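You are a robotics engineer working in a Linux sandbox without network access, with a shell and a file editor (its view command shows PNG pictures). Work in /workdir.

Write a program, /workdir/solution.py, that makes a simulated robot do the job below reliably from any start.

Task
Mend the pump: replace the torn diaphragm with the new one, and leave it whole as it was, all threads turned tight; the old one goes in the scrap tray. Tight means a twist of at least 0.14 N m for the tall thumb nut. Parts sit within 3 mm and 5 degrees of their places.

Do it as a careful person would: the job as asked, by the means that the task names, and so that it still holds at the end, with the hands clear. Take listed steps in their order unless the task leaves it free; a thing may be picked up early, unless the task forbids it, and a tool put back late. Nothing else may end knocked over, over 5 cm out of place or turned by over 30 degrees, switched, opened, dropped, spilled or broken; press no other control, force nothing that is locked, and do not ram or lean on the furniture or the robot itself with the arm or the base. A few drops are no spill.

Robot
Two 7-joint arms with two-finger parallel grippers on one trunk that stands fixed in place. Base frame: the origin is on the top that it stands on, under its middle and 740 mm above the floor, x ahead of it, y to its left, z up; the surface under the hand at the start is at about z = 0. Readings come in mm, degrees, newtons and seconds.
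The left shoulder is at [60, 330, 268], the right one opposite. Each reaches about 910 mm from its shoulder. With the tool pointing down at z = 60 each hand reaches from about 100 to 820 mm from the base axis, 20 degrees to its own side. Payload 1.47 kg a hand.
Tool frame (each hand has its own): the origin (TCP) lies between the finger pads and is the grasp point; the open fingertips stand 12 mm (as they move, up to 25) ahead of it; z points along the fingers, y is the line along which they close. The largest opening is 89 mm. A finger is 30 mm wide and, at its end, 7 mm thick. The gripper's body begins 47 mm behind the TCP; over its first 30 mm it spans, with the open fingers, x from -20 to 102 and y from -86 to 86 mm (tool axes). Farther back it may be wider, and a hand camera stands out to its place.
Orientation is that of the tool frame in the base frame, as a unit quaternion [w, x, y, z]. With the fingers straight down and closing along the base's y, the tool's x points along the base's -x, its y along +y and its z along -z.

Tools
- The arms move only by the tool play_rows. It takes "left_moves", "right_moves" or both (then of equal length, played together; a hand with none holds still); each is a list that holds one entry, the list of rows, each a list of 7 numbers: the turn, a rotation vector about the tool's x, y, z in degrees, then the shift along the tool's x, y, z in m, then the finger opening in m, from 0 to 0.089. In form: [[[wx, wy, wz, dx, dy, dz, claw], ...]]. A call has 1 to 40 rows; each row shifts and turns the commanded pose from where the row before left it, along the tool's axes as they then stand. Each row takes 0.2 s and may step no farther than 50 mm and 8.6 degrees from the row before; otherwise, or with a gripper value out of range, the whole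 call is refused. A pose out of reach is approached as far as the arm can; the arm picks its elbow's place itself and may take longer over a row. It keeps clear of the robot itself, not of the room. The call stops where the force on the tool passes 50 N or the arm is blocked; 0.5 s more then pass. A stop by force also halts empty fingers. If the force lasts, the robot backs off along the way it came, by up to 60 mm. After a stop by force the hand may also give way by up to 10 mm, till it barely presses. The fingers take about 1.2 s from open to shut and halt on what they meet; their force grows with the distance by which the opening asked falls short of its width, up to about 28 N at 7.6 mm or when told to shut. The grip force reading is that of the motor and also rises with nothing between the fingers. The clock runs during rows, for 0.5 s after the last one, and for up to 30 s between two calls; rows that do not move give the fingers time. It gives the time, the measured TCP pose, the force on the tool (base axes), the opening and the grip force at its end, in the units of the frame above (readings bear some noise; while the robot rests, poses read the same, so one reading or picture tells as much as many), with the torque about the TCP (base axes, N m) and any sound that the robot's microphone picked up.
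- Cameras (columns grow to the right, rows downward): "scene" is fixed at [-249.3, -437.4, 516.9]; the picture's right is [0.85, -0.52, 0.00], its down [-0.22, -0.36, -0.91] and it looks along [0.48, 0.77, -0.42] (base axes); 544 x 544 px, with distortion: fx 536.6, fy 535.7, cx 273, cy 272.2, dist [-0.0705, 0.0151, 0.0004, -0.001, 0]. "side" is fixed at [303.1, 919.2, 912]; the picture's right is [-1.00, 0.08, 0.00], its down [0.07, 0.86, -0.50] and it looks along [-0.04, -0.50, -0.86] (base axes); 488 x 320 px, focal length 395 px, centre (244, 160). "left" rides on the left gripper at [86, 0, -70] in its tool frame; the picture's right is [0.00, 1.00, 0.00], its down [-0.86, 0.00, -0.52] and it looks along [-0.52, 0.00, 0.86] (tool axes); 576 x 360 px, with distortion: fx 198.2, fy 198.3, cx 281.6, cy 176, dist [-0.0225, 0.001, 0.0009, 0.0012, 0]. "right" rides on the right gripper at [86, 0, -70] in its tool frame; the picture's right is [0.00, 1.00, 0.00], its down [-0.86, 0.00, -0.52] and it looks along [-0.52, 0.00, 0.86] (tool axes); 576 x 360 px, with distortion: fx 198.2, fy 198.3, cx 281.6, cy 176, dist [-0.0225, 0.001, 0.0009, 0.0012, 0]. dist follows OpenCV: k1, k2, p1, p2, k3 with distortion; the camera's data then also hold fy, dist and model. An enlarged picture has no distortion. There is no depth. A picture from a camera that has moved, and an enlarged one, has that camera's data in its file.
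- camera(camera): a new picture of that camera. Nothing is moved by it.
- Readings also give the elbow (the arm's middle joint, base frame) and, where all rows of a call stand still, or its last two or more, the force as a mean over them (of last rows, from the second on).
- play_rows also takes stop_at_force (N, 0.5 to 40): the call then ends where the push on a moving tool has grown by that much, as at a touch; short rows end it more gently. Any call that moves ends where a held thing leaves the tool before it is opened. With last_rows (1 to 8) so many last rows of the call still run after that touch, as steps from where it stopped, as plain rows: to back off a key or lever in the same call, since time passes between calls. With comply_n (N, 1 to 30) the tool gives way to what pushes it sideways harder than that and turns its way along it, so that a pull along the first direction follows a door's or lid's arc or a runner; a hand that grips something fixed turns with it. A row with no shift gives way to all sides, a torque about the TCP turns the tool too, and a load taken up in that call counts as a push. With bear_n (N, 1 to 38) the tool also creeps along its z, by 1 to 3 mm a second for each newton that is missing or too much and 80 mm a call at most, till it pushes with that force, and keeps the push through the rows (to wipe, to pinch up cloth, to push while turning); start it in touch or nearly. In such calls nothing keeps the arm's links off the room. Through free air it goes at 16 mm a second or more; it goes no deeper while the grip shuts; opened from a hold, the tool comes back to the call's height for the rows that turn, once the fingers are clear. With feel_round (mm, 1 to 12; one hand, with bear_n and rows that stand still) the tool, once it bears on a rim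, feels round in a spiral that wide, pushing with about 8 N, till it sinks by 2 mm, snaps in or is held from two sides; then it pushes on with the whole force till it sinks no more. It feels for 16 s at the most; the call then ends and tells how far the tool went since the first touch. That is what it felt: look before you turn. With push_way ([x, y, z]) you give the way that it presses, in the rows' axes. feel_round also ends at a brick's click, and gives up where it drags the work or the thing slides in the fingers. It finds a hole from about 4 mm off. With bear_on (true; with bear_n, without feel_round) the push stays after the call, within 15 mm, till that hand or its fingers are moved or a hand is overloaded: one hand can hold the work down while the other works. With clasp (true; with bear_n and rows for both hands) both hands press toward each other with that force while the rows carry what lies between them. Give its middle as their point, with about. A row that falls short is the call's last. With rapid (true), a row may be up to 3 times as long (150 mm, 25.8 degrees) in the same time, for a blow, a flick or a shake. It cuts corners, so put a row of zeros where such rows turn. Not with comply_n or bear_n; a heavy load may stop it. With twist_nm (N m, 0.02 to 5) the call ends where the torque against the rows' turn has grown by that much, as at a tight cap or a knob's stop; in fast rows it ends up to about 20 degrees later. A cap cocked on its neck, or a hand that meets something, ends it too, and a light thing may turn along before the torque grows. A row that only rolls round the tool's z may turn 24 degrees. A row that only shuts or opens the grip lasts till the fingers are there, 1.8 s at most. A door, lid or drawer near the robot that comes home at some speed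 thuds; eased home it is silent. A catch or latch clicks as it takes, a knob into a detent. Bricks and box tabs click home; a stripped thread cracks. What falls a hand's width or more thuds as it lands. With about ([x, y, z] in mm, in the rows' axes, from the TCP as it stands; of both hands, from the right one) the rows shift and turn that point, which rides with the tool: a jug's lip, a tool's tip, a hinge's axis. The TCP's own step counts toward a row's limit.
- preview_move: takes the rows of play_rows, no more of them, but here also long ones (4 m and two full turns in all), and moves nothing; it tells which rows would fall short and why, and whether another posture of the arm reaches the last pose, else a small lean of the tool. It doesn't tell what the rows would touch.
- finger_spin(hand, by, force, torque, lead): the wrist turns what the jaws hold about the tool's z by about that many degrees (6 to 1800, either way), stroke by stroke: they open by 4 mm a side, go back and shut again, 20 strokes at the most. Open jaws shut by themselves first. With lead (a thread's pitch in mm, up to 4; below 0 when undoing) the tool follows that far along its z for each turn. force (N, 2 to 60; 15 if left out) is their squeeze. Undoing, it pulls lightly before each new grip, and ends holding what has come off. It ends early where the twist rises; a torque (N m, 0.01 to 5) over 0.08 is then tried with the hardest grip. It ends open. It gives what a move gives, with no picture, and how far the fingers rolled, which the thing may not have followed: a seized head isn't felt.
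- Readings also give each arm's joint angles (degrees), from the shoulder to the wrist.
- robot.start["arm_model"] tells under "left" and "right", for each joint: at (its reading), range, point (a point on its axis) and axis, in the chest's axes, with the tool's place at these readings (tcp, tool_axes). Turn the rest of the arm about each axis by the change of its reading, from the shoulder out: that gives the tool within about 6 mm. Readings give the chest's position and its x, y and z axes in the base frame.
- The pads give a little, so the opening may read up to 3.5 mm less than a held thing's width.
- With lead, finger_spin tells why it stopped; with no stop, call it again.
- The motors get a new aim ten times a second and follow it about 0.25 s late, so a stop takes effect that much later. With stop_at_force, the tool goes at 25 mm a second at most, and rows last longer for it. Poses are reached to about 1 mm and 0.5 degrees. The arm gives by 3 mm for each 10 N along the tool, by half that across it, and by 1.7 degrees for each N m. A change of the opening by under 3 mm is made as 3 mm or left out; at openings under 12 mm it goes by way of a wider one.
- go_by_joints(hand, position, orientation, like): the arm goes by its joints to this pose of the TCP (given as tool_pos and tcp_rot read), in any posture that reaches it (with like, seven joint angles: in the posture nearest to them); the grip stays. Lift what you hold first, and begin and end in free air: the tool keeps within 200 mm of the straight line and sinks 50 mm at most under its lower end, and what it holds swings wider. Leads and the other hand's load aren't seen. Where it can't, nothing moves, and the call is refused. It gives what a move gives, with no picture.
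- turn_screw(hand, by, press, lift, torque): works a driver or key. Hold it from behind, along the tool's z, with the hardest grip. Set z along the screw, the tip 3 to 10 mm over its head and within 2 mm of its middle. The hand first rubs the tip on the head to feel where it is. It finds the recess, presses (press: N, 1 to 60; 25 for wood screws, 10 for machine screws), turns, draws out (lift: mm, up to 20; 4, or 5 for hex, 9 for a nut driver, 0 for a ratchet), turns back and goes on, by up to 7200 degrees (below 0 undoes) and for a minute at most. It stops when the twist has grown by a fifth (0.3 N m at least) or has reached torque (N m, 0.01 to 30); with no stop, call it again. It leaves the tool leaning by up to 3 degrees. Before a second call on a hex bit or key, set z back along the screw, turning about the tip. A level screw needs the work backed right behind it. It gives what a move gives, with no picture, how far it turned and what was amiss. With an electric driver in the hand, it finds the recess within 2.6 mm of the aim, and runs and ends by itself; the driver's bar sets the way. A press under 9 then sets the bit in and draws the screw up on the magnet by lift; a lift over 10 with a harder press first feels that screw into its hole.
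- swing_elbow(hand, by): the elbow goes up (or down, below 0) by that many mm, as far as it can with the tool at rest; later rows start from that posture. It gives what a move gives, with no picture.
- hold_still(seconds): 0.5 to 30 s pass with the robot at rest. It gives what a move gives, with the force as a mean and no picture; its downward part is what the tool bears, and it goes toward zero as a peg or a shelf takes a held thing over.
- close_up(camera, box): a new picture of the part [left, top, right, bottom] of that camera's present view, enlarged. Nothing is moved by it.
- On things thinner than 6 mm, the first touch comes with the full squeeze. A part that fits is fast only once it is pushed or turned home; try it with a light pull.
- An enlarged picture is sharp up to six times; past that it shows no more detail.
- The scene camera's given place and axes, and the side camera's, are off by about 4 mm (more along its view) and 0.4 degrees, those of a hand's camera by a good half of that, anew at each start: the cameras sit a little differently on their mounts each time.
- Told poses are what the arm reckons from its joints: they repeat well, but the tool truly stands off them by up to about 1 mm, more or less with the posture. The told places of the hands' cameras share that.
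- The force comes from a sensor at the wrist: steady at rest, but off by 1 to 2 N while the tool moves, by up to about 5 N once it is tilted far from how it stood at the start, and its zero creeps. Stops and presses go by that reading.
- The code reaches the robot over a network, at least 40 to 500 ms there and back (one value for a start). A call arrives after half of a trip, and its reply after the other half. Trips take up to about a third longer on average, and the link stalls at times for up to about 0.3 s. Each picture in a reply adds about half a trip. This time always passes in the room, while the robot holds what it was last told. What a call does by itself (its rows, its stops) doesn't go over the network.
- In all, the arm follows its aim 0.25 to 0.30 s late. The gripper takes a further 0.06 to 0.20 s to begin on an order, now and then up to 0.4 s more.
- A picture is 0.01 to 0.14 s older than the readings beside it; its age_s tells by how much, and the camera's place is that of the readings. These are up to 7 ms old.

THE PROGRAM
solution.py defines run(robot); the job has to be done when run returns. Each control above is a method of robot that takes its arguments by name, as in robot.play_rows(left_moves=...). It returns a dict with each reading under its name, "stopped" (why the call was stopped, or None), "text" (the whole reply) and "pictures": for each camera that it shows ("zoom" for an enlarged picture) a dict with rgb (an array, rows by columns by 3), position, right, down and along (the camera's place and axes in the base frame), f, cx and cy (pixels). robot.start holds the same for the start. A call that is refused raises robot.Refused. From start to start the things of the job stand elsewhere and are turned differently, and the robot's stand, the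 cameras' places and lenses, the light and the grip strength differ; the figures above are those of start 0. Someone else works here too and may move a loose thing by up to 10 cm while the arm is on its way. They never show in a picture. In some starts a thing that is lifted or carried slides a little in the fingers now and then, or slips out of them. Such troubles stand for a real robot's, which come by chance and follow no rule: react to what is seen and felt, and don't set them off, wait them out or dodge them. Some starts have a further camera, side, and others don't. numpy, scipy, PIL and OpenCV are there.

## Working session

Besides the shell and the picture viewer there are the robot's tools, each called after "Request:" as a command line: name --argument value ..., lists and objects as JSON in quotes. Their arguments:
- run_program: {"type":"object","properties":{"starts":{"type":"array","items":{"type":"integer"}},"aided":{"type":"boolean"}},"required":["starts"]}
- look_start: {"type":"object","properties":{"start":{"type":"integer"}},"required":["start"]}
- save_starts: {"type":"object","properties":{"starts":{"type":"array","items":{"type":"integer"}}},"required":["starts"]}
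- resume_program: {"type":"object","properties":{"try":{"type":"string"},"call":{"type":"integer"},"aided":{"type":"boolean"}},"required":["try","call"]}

Start 0 reads:
time: 0.0
left_tool_pos: [378.1, 449.2, 371.5]
left_tcp_rot: [0.0, 0.0, 1.0, 0.0]
left_ft_force: [0.0, 0.0, 0.0]
left_torque: [0.0, 0.0, 0.0]
left_gripper_width: 88.8
left_grasp_force: 0.0
left_joint angles: [-47.5, -28.2, 19.7, 118.1, 9.1, 88.7, 149.7]
left_elbow: [8.8, 248.0, 549.9]
right_tool_pos: [317.9, 38.5, 389.9]
right_tcp_rot: [0.0, 0.0, 1.0, 0.0]
right_ft_force: [0.0, 0.1, -0.1]
right_torque: [-0.01, 0.01, 0.0]
right_gripper_width: 88.8
right_grasp_force: 0.0
right_joint angles: [49.3, -4.3, 5.4, 95.2, 0.4, 89.2, -125.3]
right_elbow: [76.1, -304.0, 563.9]
chest position: [0.1, -0.1, 268.1]
chest axes: [[1.0, 0.0, 0.0], [0.0, 1.0, 0.0], [0.0, 0.0, 1.0]]
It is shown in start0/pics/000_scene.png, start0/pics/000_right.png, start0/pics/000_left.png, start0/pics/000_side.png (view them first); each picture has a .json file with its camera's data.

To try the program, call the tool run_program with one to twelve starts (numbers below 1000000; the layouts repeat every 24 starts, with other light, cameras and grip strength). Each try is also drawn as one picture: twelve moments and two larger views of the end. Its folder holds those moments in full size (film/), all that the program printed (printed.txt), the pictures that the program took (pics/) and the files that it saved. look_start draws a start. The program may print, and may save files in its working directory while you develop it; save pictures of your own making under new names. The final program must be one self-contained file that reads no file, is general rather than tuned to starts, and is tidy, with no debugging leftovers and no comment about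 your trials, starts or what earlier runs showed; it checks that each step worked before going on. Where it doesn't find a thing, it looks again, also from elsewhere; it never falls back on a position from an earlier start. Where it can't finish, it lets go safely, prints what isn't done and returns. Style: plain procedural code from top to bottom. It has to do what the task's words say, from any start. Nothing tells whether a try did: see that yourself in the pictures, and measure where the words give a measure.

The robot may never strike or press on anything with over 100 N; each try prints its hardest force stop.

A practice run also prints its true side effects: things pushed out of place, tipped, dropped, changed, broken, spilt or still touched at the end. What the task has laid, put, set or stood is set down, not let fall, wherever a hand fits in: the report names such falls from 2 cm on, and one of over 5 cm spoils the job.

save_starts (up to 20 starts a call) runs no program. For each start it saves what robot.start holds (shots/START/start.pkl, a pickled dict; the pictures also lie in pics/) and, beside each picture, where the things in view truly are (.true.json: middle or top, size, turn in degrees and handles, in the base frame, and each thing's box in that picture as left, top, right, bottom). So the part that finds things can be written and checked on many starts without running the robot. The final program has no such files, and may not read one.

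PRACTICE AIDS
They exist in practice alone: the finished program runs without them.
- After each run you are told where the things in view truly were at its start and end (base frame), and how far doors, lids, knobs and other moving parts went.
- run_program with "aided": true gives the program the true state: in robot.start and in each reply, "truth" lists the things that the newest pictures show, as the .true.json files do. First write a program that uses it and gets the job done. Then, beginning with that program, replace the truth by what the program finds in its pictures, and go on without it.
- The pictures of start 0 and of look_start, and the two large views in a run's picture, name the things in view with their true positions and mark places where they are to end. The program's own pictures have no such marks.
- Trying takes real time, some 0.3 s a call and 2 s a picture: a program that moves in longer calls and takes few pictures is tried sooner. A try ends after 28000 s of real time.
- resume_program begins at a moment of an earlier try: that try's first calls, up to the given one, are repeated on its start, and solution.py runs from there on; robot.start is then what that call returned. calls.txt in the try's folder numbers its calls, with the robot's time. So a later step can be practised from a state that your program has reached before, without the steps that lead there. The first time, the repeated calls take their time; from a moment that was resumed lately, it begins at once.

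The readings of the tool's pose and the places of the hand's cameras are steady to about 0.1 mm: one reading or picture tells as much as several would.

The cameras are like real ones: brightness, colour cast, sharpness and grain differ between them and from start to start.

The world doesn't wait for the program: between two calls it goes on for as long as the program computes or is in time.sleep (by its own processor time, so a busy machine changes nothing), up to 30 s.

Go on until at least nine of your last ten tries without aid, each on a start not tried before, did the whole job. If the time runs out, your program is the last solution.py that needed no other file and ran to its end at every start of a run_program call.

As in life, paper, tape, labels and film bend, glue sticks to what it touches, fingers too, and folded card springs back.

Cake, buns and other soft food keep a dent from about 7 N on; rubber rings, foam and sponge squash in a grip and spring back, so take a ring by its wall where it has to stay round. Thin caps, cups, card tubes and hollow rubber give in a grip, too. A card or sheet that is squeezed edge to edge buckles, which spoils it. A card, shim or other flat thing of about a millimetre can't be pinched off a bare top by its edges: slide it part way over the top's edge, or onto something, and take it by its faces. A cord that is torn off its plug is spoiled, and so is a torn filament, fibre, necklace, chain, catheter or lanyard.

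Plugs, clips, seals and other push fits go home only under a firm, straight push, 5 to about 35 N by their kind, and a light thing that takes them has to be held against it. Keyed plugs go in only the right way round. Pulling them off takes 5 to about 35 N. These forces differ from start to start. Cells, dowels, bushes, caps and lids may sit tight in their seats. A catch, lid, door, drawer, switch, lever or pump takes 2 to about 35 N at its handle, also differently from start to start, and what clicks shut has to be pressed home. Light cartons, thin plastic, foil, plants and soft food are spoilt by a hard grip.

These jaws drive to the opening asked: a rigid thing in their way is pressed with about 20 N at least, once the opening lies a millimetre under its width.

```bash
cd /workdir; ls -laR . | head -60; cat start0/pics/*.json; nproc; python3 -c "import cv2, scipy, numpy; print(cv2.__version__, scipy.__version__, numpy.__version__)"
```

```text
.:
total 16
drwxr-xr-x  4 agent agent 4096 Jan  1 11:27 .
drwxr-xr-x 22 root  root  4096 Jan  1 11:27 ..
drwxr-xr-x  2 agent agent 4096 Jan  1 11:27 pics
drwxr-xr-x  3 agent agent 4096 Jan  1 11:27 start0

./pics:
total 8
drwxr-xr-x 2 agent agent 4096 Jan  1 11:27 .
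drwxr-xr-x 4 agent agent 4096 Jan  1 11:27 ..

./start0:
total 12
drwxr-xr-x 3 agent agent 4096 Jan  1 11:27 .
drwxr-xr-x 4 agent agent 4096 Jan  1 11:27 ..
drwxr-xr-x 2 agent agent 4096 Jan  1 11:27 pics

./start0/pics:
total 1176
drwxr-xr-x 2 agent agent   4096 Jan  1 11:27 .
drwxr-xr-x 3 agent agent   4096 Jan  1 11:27 ..
-rw-r--r-- 1 agent agent    269 Jan  1  1970 000_left.json
-rw-r--r-- 1 agent agent 257580 Jan  1  1970 000_left.png
-rw-r--r-- 1 agent agent    268 Jan  1  1970 000_right.json
-rw-r--r-- 1 agent agent 298717 Jan  1  1970 000_right.png
-rw-r--r-- 1 agent agent    273 Jan  1  1970 000_scene.json
-rw-r--r-- 1 agent agent 374545 Jan  1  1970 000_scene.png
-rw-r--r-- 1 agent agent    195 Jan  1  1970 000_side.json
-rw-r--r-- 1 agent agent 245558 Jan  1  1970 000_side.png
{"position": [292.6, 448.5, 442.1], "right": [0.0009, 1.0, 0.0018], "down": [0.8563, -0.0017, 0.5165], "along": [0.5165, 0.0011, -0.8563], "f": 198.2, "cx": 281.6, "cy": 176.0, "fy": 198.3, "dist": [-0.0225, 0.001, 0.0009, 0.0012, 0], "model": "radial", "age_s": 0.044}{"position": [232.6, 38.3, 460.3], "right": [-0.0002, 1.0, 0.001], "down": [0.8562, -0.0003, 0.5166], "along": [0.5166, 0.0009, -0.8562], "f": 198.2, "cx": 281.6, "cy": 176.0, "fy": 198.3, "dist": [-0.0225, 0.001, 0.0009, 0.0012, 0], "model": "radial", "age_s": 0.042}{"position": [-249.3, -437.4, 516.9], "right": [0.8518, -0.5239, 0.0], "down": [-0.2201, -0.3579, -0.9075], "along": [0.4754, 0.773, -0.4202], "f": 536.6, "cx": 273.0, "cy": 272.2, "fy": 535.7, "dist": [-0.0705, 0.0151, 0.0004, -0.001, 0], "model": "radial", "age_s": 0.05}{"position": [303.1, 919.2, 912.0], "right": [-0.9965, 0.0837, 0.0], "down": [0.0723, 0.8604, -0.5044], "along": [-0.0422, -0.5027, -0.8634], "f": 394.6, "cx": 244.0, "cy": 160.0, "age_s": 0.054}2
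4.12.0 1.16.1 2.3.5
```

View /workdir/start0/pics/000_scene.png

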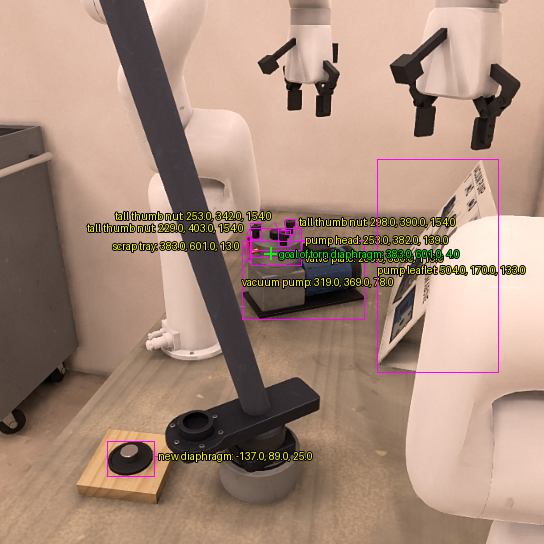

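View /workdir/start0/pics/000_right.png

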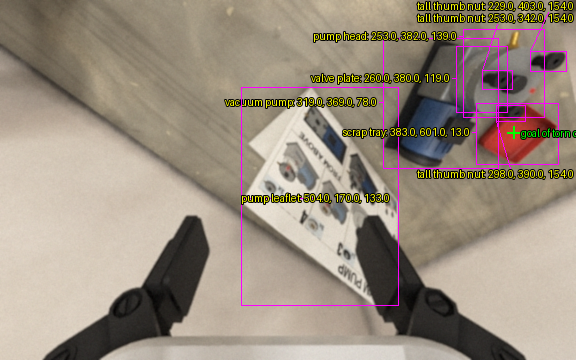

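View /workdir/start0/pics/000_left.png

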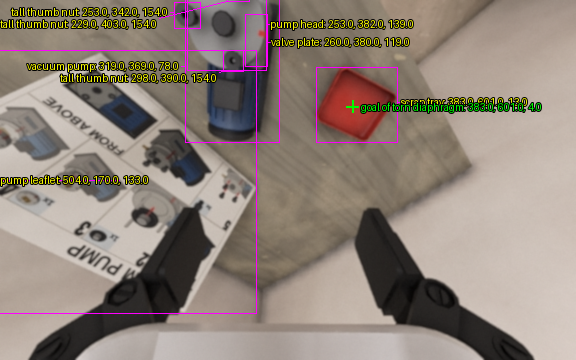

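View /workdir/start0/pics/000_side.png

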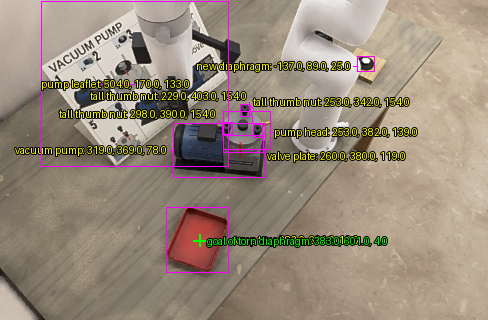

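Request:
save_starts --starts '[0,1,2,3,4,5,6,7,8,9,10,11]'

```text
shots/0: start.pkl, pics/000_scene.true.json, pics/000_right.true.json, pics/000_left.true.json, pics/000_side.true.json
shots/1: start.pkl, pics/000_scene.true.json, pics/000_right.true.json, pics/000_left.true.json, pics/000_side.true.json
shots/2: start.pkl, pics/000_scene.true.json, pics/000_right.true.json, pics/000_left.true.json, pics/000_side.true.json
shots/3: start.pkl, pics/000_scene.true.json, pics/000_right.true.json, pics/000_left.true.json, pics/000_side.true.json
shots/4: start.pkl, pics/000_scene.true.json, pics/000_right.true.json, pics/000_left.true.json, pics/000_side.true.json
shots/5: start.pkl, pics/000_scene.true.json, pics/000_right.true.json, pics/000_left.true.json, pics/000_side.true.json
shots/6: start.pkl, pics/000_scene.true.json, pics/000_right.true.json, pics/000_left.true.json, pics/000_side.true.json
shots/7: start.pkl, pics/000_scene.true.json, pics/000_right.true.json, pics/000_left.true.json, pics/000_side.true.json
shots/8: start.pkl, pics/000_scene.true.json, pics/000_right.true.json, pics/000_left.true.json, pics/000_side.true.json
shots/9: start.pkl, pics/000_scene.true.json, pics/000_right.true.json, pics/000_left.true.json, pics/000_side.true.json
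shots/10: start.pkl, pics/000_scene.true.json, pics/000_right.true.json, pics/000_left.true.json, pics/000_side.true.json
shots/11: start.pkl, pics/000_scene.true.json, pics/000_right.true.json, pics/000_left.true.json, pics/000_side.true.json
```

```bash
cd /workdir; ls -R . | head -80
```

```text
.:
pics
shots
start0

./pics:

./shots:
0
1
10
11
2
3
4
5
6
7
8
9

./shots/0:
pics
start.pkl

./shots/0/pics:
000_left.json
000_left.png
000_left.true.json
000_right.json
000_right.png
000_right.true.json
000_scene.json
000_scene.png
000_scene.true.json
000_side.json
000_side.png
000_side.true.json

./shots/1:
pics
start.pkl

./shots/1/pics:
000_left.json
000_left.png
000_left.true.json
000_right.json
000_right.png
000_right.true.json
000_scene.json
000_scene.png
000_scene.true.json
000_side.json
000_side.png
000_side.true.json

./shots/10:
pics
start.pkl

./shots/10/pics:
000_left.json
000_left.png
000_left.true.json
000_right.json
000_right.png
000_right.true.json
000_scene.json
000_scene.png
000_scene.true.json
000_side.json
000_side.png
000_side.true.json

./shots/11:
pics
start.pkl

./shots/11/pics:
```

Request:
save_starts --starts '[12,13,14,15,16,17,18,19,20,21,22,23]'

```text
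shots/12: start.pkl, pics/000_scene.true.json, pics/000_right.true.json, pics/000_left.true.json, pics/000_side.true.json
shots/13: start.pkl, pics/000_scene.true.json, pics/000_right.true.json, pics/000_left.true.json, pics/000_side.true.json
shots/14: start.pkl, pics/000_scene.true.json, pics/000_right.true.json, pics/000_left.true.json, pics/000_side.true.json
shots/15: start.pkl, pics/000_scene.true.json, pics/000_right.true.json, pics/000_left.true.json, pics/000_side.true.json
shots/16: start.pkl, pics/000_scene.true.json, pics/000_right.true.json, pics/000_left.true.json, pics/000_side.true.json
shots/17: start.pkl, pics/000_scene.true.json, pics/000_right.true.json, pics/000_left.true.json, pics/000_side.true.json
shots/18: start.pkl, pics/000_scene.true.json, pics/000_right.true.json, pics/000_left.true.json, pics/000_side.true.json
shots/19: start.pkl, pics/000_scene.true.json, pics/000_right.true.json, pics/000_left.true.json, pics/000_side.true.json
shots/20: start.pkl, pics/000_scene.true.json, pics/000_right.true.json, pics/000_left.true.json, pics/000_side.true.json
shots/21: start.pkl, pics/000_scene.true.json, pics/000_right.true.json, pics/000_left.true.json, pics/000_side.true.json
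shots/22: start.pkl, pics/000_scene.true.json, pics/000_right.true.json, pics/000_left.true.json, pics/000_side.true.json
shots/23: start.pkl, pics/000_scene.true.json, pics/000_right.true.json, pics/000_left.true.json, pics/000_side.true.json
```

```bash
cd /workdir; cat shots/0/pics/000_scene.true.json; echo; cat shots/0/pics/000_side.true.json; echo; python3 -c "
import pickle
d=pickle.load(open('shots/0/start.pkl','rb'))
for k,v in d.items():
    if k=='pictures':
        for kk,vv in v.items(): print(kk,{a:(b.shape if a=='rgb' else b) for a,b in vv.items()})
    else: print(k,':',v)
"
```

```text
{"time_s": 0.0, "things": [{"name": "vacuum pump", "centre": [319.0, 369.0, 78.0], "size": [230.0, 110.0, 155.0], "yaw": 169.0, "tilt": 0, "foot_top_z": [0.0, 155.0], "box": [242, 241, 364, 319]}, {"name": "new diaphragm", "centre": [-137.0, 89.0, 25.0], "size": [56.0, 56.0, 14.0], "yaw": -129.0, "tilt": 0, "foot_top_z": [18.0, 33.0], "box": [107, 441, 154, 476]}, {"name": "valve plate", "centre": [260.0, 380.0, 119.0], "size": [96.0, 96.0, 27.0], "yaw": 169.0, "tilt": 0, "foot_top_z": [105.0, 132.0], "box": [251, 250, 301, 265]}, {"name": "pump head", "centre": [253.0, 382.0, 139.0], "size": [111.0, 96.0, 36.0], "yaw": 169.0, "tilt": 0, "foot_top_z": [121.0, 157.0], "box": [250, 228, 301, 257]}, {"name": "tall thumb nut", "centre": [253.0, 342.0, 154.0], "size": [22.0, 22.0, 26.0], "yaw": 169.0, "tilt": 0, "foot_top_z": [141.0, 167.0], "box": [278, 230, 290, 246]}, {"name": "tall thumb nut", "centre": [298.0, 390.0, 154.0], "size": [22.0, 22.0, 26.0], "yaw": 169.0, "tilt": 0, "foot_top_z": [141.0, 167.0], "box": [285, 219, 295, 234]}, {"name": "tall thumb nut", "centre": [229.0, 403.0, 154.0], "size": [22.0, 22.0, 26.0], "yaw": 169.0, "tilt": 0, "foot_top_z": [141.0, 167.0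], "box": [250, 223, 261, 239]}, {"name": "scrap", "top": [383.0, 601.0, 4.0], "size": [124.0, 104.0], "yaw": -113.0}, {"name": "pump leaflet", "centre": [504.0, 170.0, 133.0], "size": [420.0, 193.0, 265.0], "yaw": -138.0, "tilt": 0, "foot_top_z": [0.0, 265.0], "box": [377, 159, 498, 372]}, {"name": "scrap tray", "centre": [383.0, 601.0, 13.0], "size": [130.0, 110.0, 25.0], "yaw": -113.0, "tilt": 0, "foot_top_z": [0.0, 25.0], "box": [246, 236, 251, 260]}]}
{"time_s": 0.0, "things": [{"name": "vacuum pump", "centre": [319.0, 369.0, 78.0], "size": [230.0, 110.0, 155.0], "yaw": 169.0, "tilt": 0, "foot_top_z": [0.0, 155.0], "box": [173, 123, 265, 177]}, {"name": "new diaphragm", "centre": [-137.0, 89.0, 25.0], "size": [56.0, 56.0, 14.0], "yaw": -129.0, "tilt": 0, "foot_top_z": [18.0, 33.0], "box": [357, 56, 374, 71]}, {"name": "valve plate", "centre": [260.0, 380.0, 119.0], "size": [96.0, 96.0, 27.0], "yaw": 169.0, "tilt": 0, "foot_top_z": [105.0, 132.0], "box": [223, 135, 263, 152]}, {"name": "pump head", "centre": [253.0, 382.0, 139.0], "size": [111.0, 96.0, 36.0], "yaw": 169.0, "tilt": 0, "foot_top_z": [121.0, 157.0], "box": [223, 111, 270, 149]}, {"name": "tall thumb nut", "centre": [253.0, 342.0, 154.0], "size": [22.0, 22.0, 26.0], "yaw": 169.0, "tilt": 0, "foot_top_z": [141.0, 167.0], "box": [240, 104, 249, 116]}, {"name": "tall thumb nut", "centre": [298.0, 390.0, 154.0], "size": [22.0, 22.0, 26.0], "yaw": 169.0, "tilt": 0, "foot_top_z": [141.0, 167.0], "box": [222, 122, 232, 134]}, {"name": "tall thumb nut", "centre": [229.0, 403.0, 154.0], "size": [22.0, 22.0, 26.0], "yaw": 169.0, "tilt": 0, "foot_top_z": [141.0, 167.0], "box": [253, 124, 262, 137]}, {"name": "scrap", "top": [383.0, 601.0, 4.0], "size": [124.0, 104.0], "yaw": -113.0}, {"name": "pump leaflet", "centre":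 [504.0, 170.0, 133.0], "size": [420.0, 193.0, 265.0], "yaw": -138.0, "tilt": 0, "foot_top_z": [0.0, 265.0], "box": [41, 1, 228, 166]}, {"name": "scrap tray", "centre": [383.0, 601.0, 13.0], "size": [130.0, 110.0, 25.0], "yaw": -113.0, "tilt": 0, "foot_top_z": [0.0, 25.0], "box": [166, 207, 228, 272]}]}
stopped : None
text : time: 0.0
left_tool_pos: [378.1, 449.2, 371.5]
left_tcp_rot: [0.0, 0.0, 1.0, 0.0]
left_ft_force: [0.0, 0.0, 0.0]
left_torque: [0.0, 0.0, 0.0]
left_gripper_width: 88.8
left_grasp_force: 0.0
left_joint angles: [-47.5, -28.2, 19.7, 118.1, 9.1, 88.7, 149.7]
left_elbow: [8.8, 248.0, 549.9]
right_tool_pos: [317.9, 38.5, 389.9]
right_tcp_rot: [0.0, 0.0, 1.0, 0.0]
right_ft_force: [0.0, 0.1, -0.1]
right_torque: [-0.01, 0.01, 0.0]
right_gripper_width: 88.8
right_grasp_force: 0.0
right_joint angles: [49.3, -4.3, 5.4, 95.2, 0.4, 89.2, -125.3]
right_elbow: [76.1, -304.0, 563.9]
chest position: [0.1, -0.1, 268.1]
chest axes: [[1.0, 0.0, 0.0], [0.0, 1.0, 0.0], [0.0, 0.0, 1.0]]
time : 0.0
left_tool_pos : [378.1, 449.2, 371.5]
left_tcp_rot : [0.0, 0.0, 1.0, 0.0]
left_ft_force : [0.0, 0.0, 0.0]
left_torque : [0.0, 0.0, 0.0]
left_gripper_width : 88.8
left_grasp_force : 0.0
left_joint angles : [-47.5, -28.2, 19.7, 118.1, 9.1, 88.7, 149.7]
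left_elbow : [8.8, 248.0, 549.9]
right_tool_pos : [317.9, 38.5, 389.9]
right_tcp_rot : [0.0, 0.0, 1.0, 0.0]
right_ft_force : [0.0, 0.1, -0.1]
right_torque : [-0.01, 0.01, 0.0]
right_gripper_width : 88.8
right_grasp_force : 0.0
right_joint angles : [49.3, -4.3, 5.4, 95.2, 0.4, 89.2, -125.3]
right_elbow : [76.1, -304.0, 563.9]
chest position : [0.1, -0.1, 268.1]
chest axes : [[1.0, 0.0, 0.0], [0.0, 1.0, 0.0], [0.0, 0.0, 1.0]]
scene {'position': array([-249.3, -437.4,  516.9]), 'right': array([ 0.8518, -0.5239,  0.    ]), 'down': array([-0.2201, -0.3579, -0.9075]), 'along': array([ 0.4754,  0.773 , -0.4202]), 'f': 536.6, 'cx': 273.0, 'cy': 272.2, 'fy': 535.7, 'dist': array([-0.0705,  0.0151,  0.0004, -0.001 ,  0.    ]), 'model': 'radial', 'age_s': 0.05, 'rgb': (544, 544, 3)}
right {'position': array([232.6,  38.3, 460.3]), 'right': array([-2.e-04,  1.e+00,  1.e-03]), 'down': array([ 8.562e-01, -3.000e-04,  5.166e-01]), 'along': array([ 0.5166,  0.0009, -0.8562]), 'f': 198.2, 'cx': 281.6, 'cy': 176.0, 'fy': 198.3, 'dist': array([-0.0225,  0.001 ,  0.0009,  0.0012,  0.    ]), 'model': 'radial', 'age_s': 0.042, 'rgb': (360, 576, 3)}
left {'position': array([292.6, 448.5, 442.1]), 'right': array([9.0e-04, 1.0e+00, 1.8e-03]), 'down': array([ 0.8563, -0.0017,  0.5165]), 'along': array([ 0.5165,  0.0011, -0.8563]), 'f': 198.2, 'cx': 281.6, 'cy': 176.0, 'fy': 198.3, 'dist': array([-0.0225,  0.001 ,  0.0009,  0.0012,  0.    ]), 'model': 'radial', 'age_s': 0.044, 'rgb': (360, 576, 3)}
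side {'position': array([303.1, 919.2, 912. ]), 'right': array([-0.9965,  0.0837,  0.    ]), 'down': array([ 0.0723,  0.8604, -0.5044]), 'along': array([-0.0422, -0.5027, -0.8634]), 'f': 394.6, 'cx': 244.0, 'cy': 160.0, 'age_s': 0.054, 'rgb': (320, 488, 3)}
arm_model : {'left': {'at': [-47.5, -28.19, 19.65, 118.1, 9.11, 88.68, 149.72], 'range': [[-175.0, 175.0], [-116.0, 118.0], [-175.0, 175.0], [-3.0, 181.0], [-175.0, 175.0], [-95.0, 178.0], [-175.0, 175.0]], 'point': [[60.0, 330.0, 0.0], [60.0, 330.0, 0.0], [-33.5, 228.0, 258.3], [9.0, 248.2, 281.6], [312.5, 410.8, 350.3], [312.5, 410.8, 350.3], [378.2, 449.1, 253.4]], 'axis': [[0.0, 0.0, -1.0], [-0.7372, 0.6756, 0.0], [0.3191, 0.3482, -0.8814], [-0.494, 0.8548, 0.1589], [-0.8638, -0.5034, 0.0227], [-0.5035, 0.864, 0.0006], [0.0, -0.0007, 1.0]], 'slides': [False, False, False, False, False, False, False], 'tcp': [378.2, 449.2, 103.6], 'tool_axes': [[-1.0, 0.0009, 0.0], [0.0009, 1.0, 0.0007], [0.0, 0.0007, -1.0]]}, 'right': {'at': [49.3, -4.34, 5.41, 95.16, 0.41, 89.16, -125.32], 'range': [[-175.0, 175.0], [-116.0, 118.0], [-175.0, 175.0], [-3.0, 181.0], [-175.0, 175.0], [-95.0, 178.0], [-175.0, 175.0]], 'point': [[60.0, -330.0, 0.0], [60.0, -330.0, 0.0], [45.5, -346.8, 292.2], [75.8, -304.1, 296.2], [273.9, -23.4, 368.6], [273.9, -23.4, 368.6], [317.8, 38.7, 271.6]], 'axis': [[0.0, 0.0, 1.0], [-0.7582, 0.6521, 0.0], [-0.0494, -0.0574, 0.9971], [-0.8161, 0.5779, -0.0071], [0.5779, 0.816, -0.0147], [-0.816, 0.578, 0.0], [0.0, 0.0, -1.0]], 'slides': [False, False, False, False, False, False, False], 'tcp': [317.8, 38.7, 121.8], 'tool_axes': [[-1.0, -0.0002, 0.0], [-0.0002, 1.0, 0.0], [0.0, 0.0, -1.0]]}}
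```

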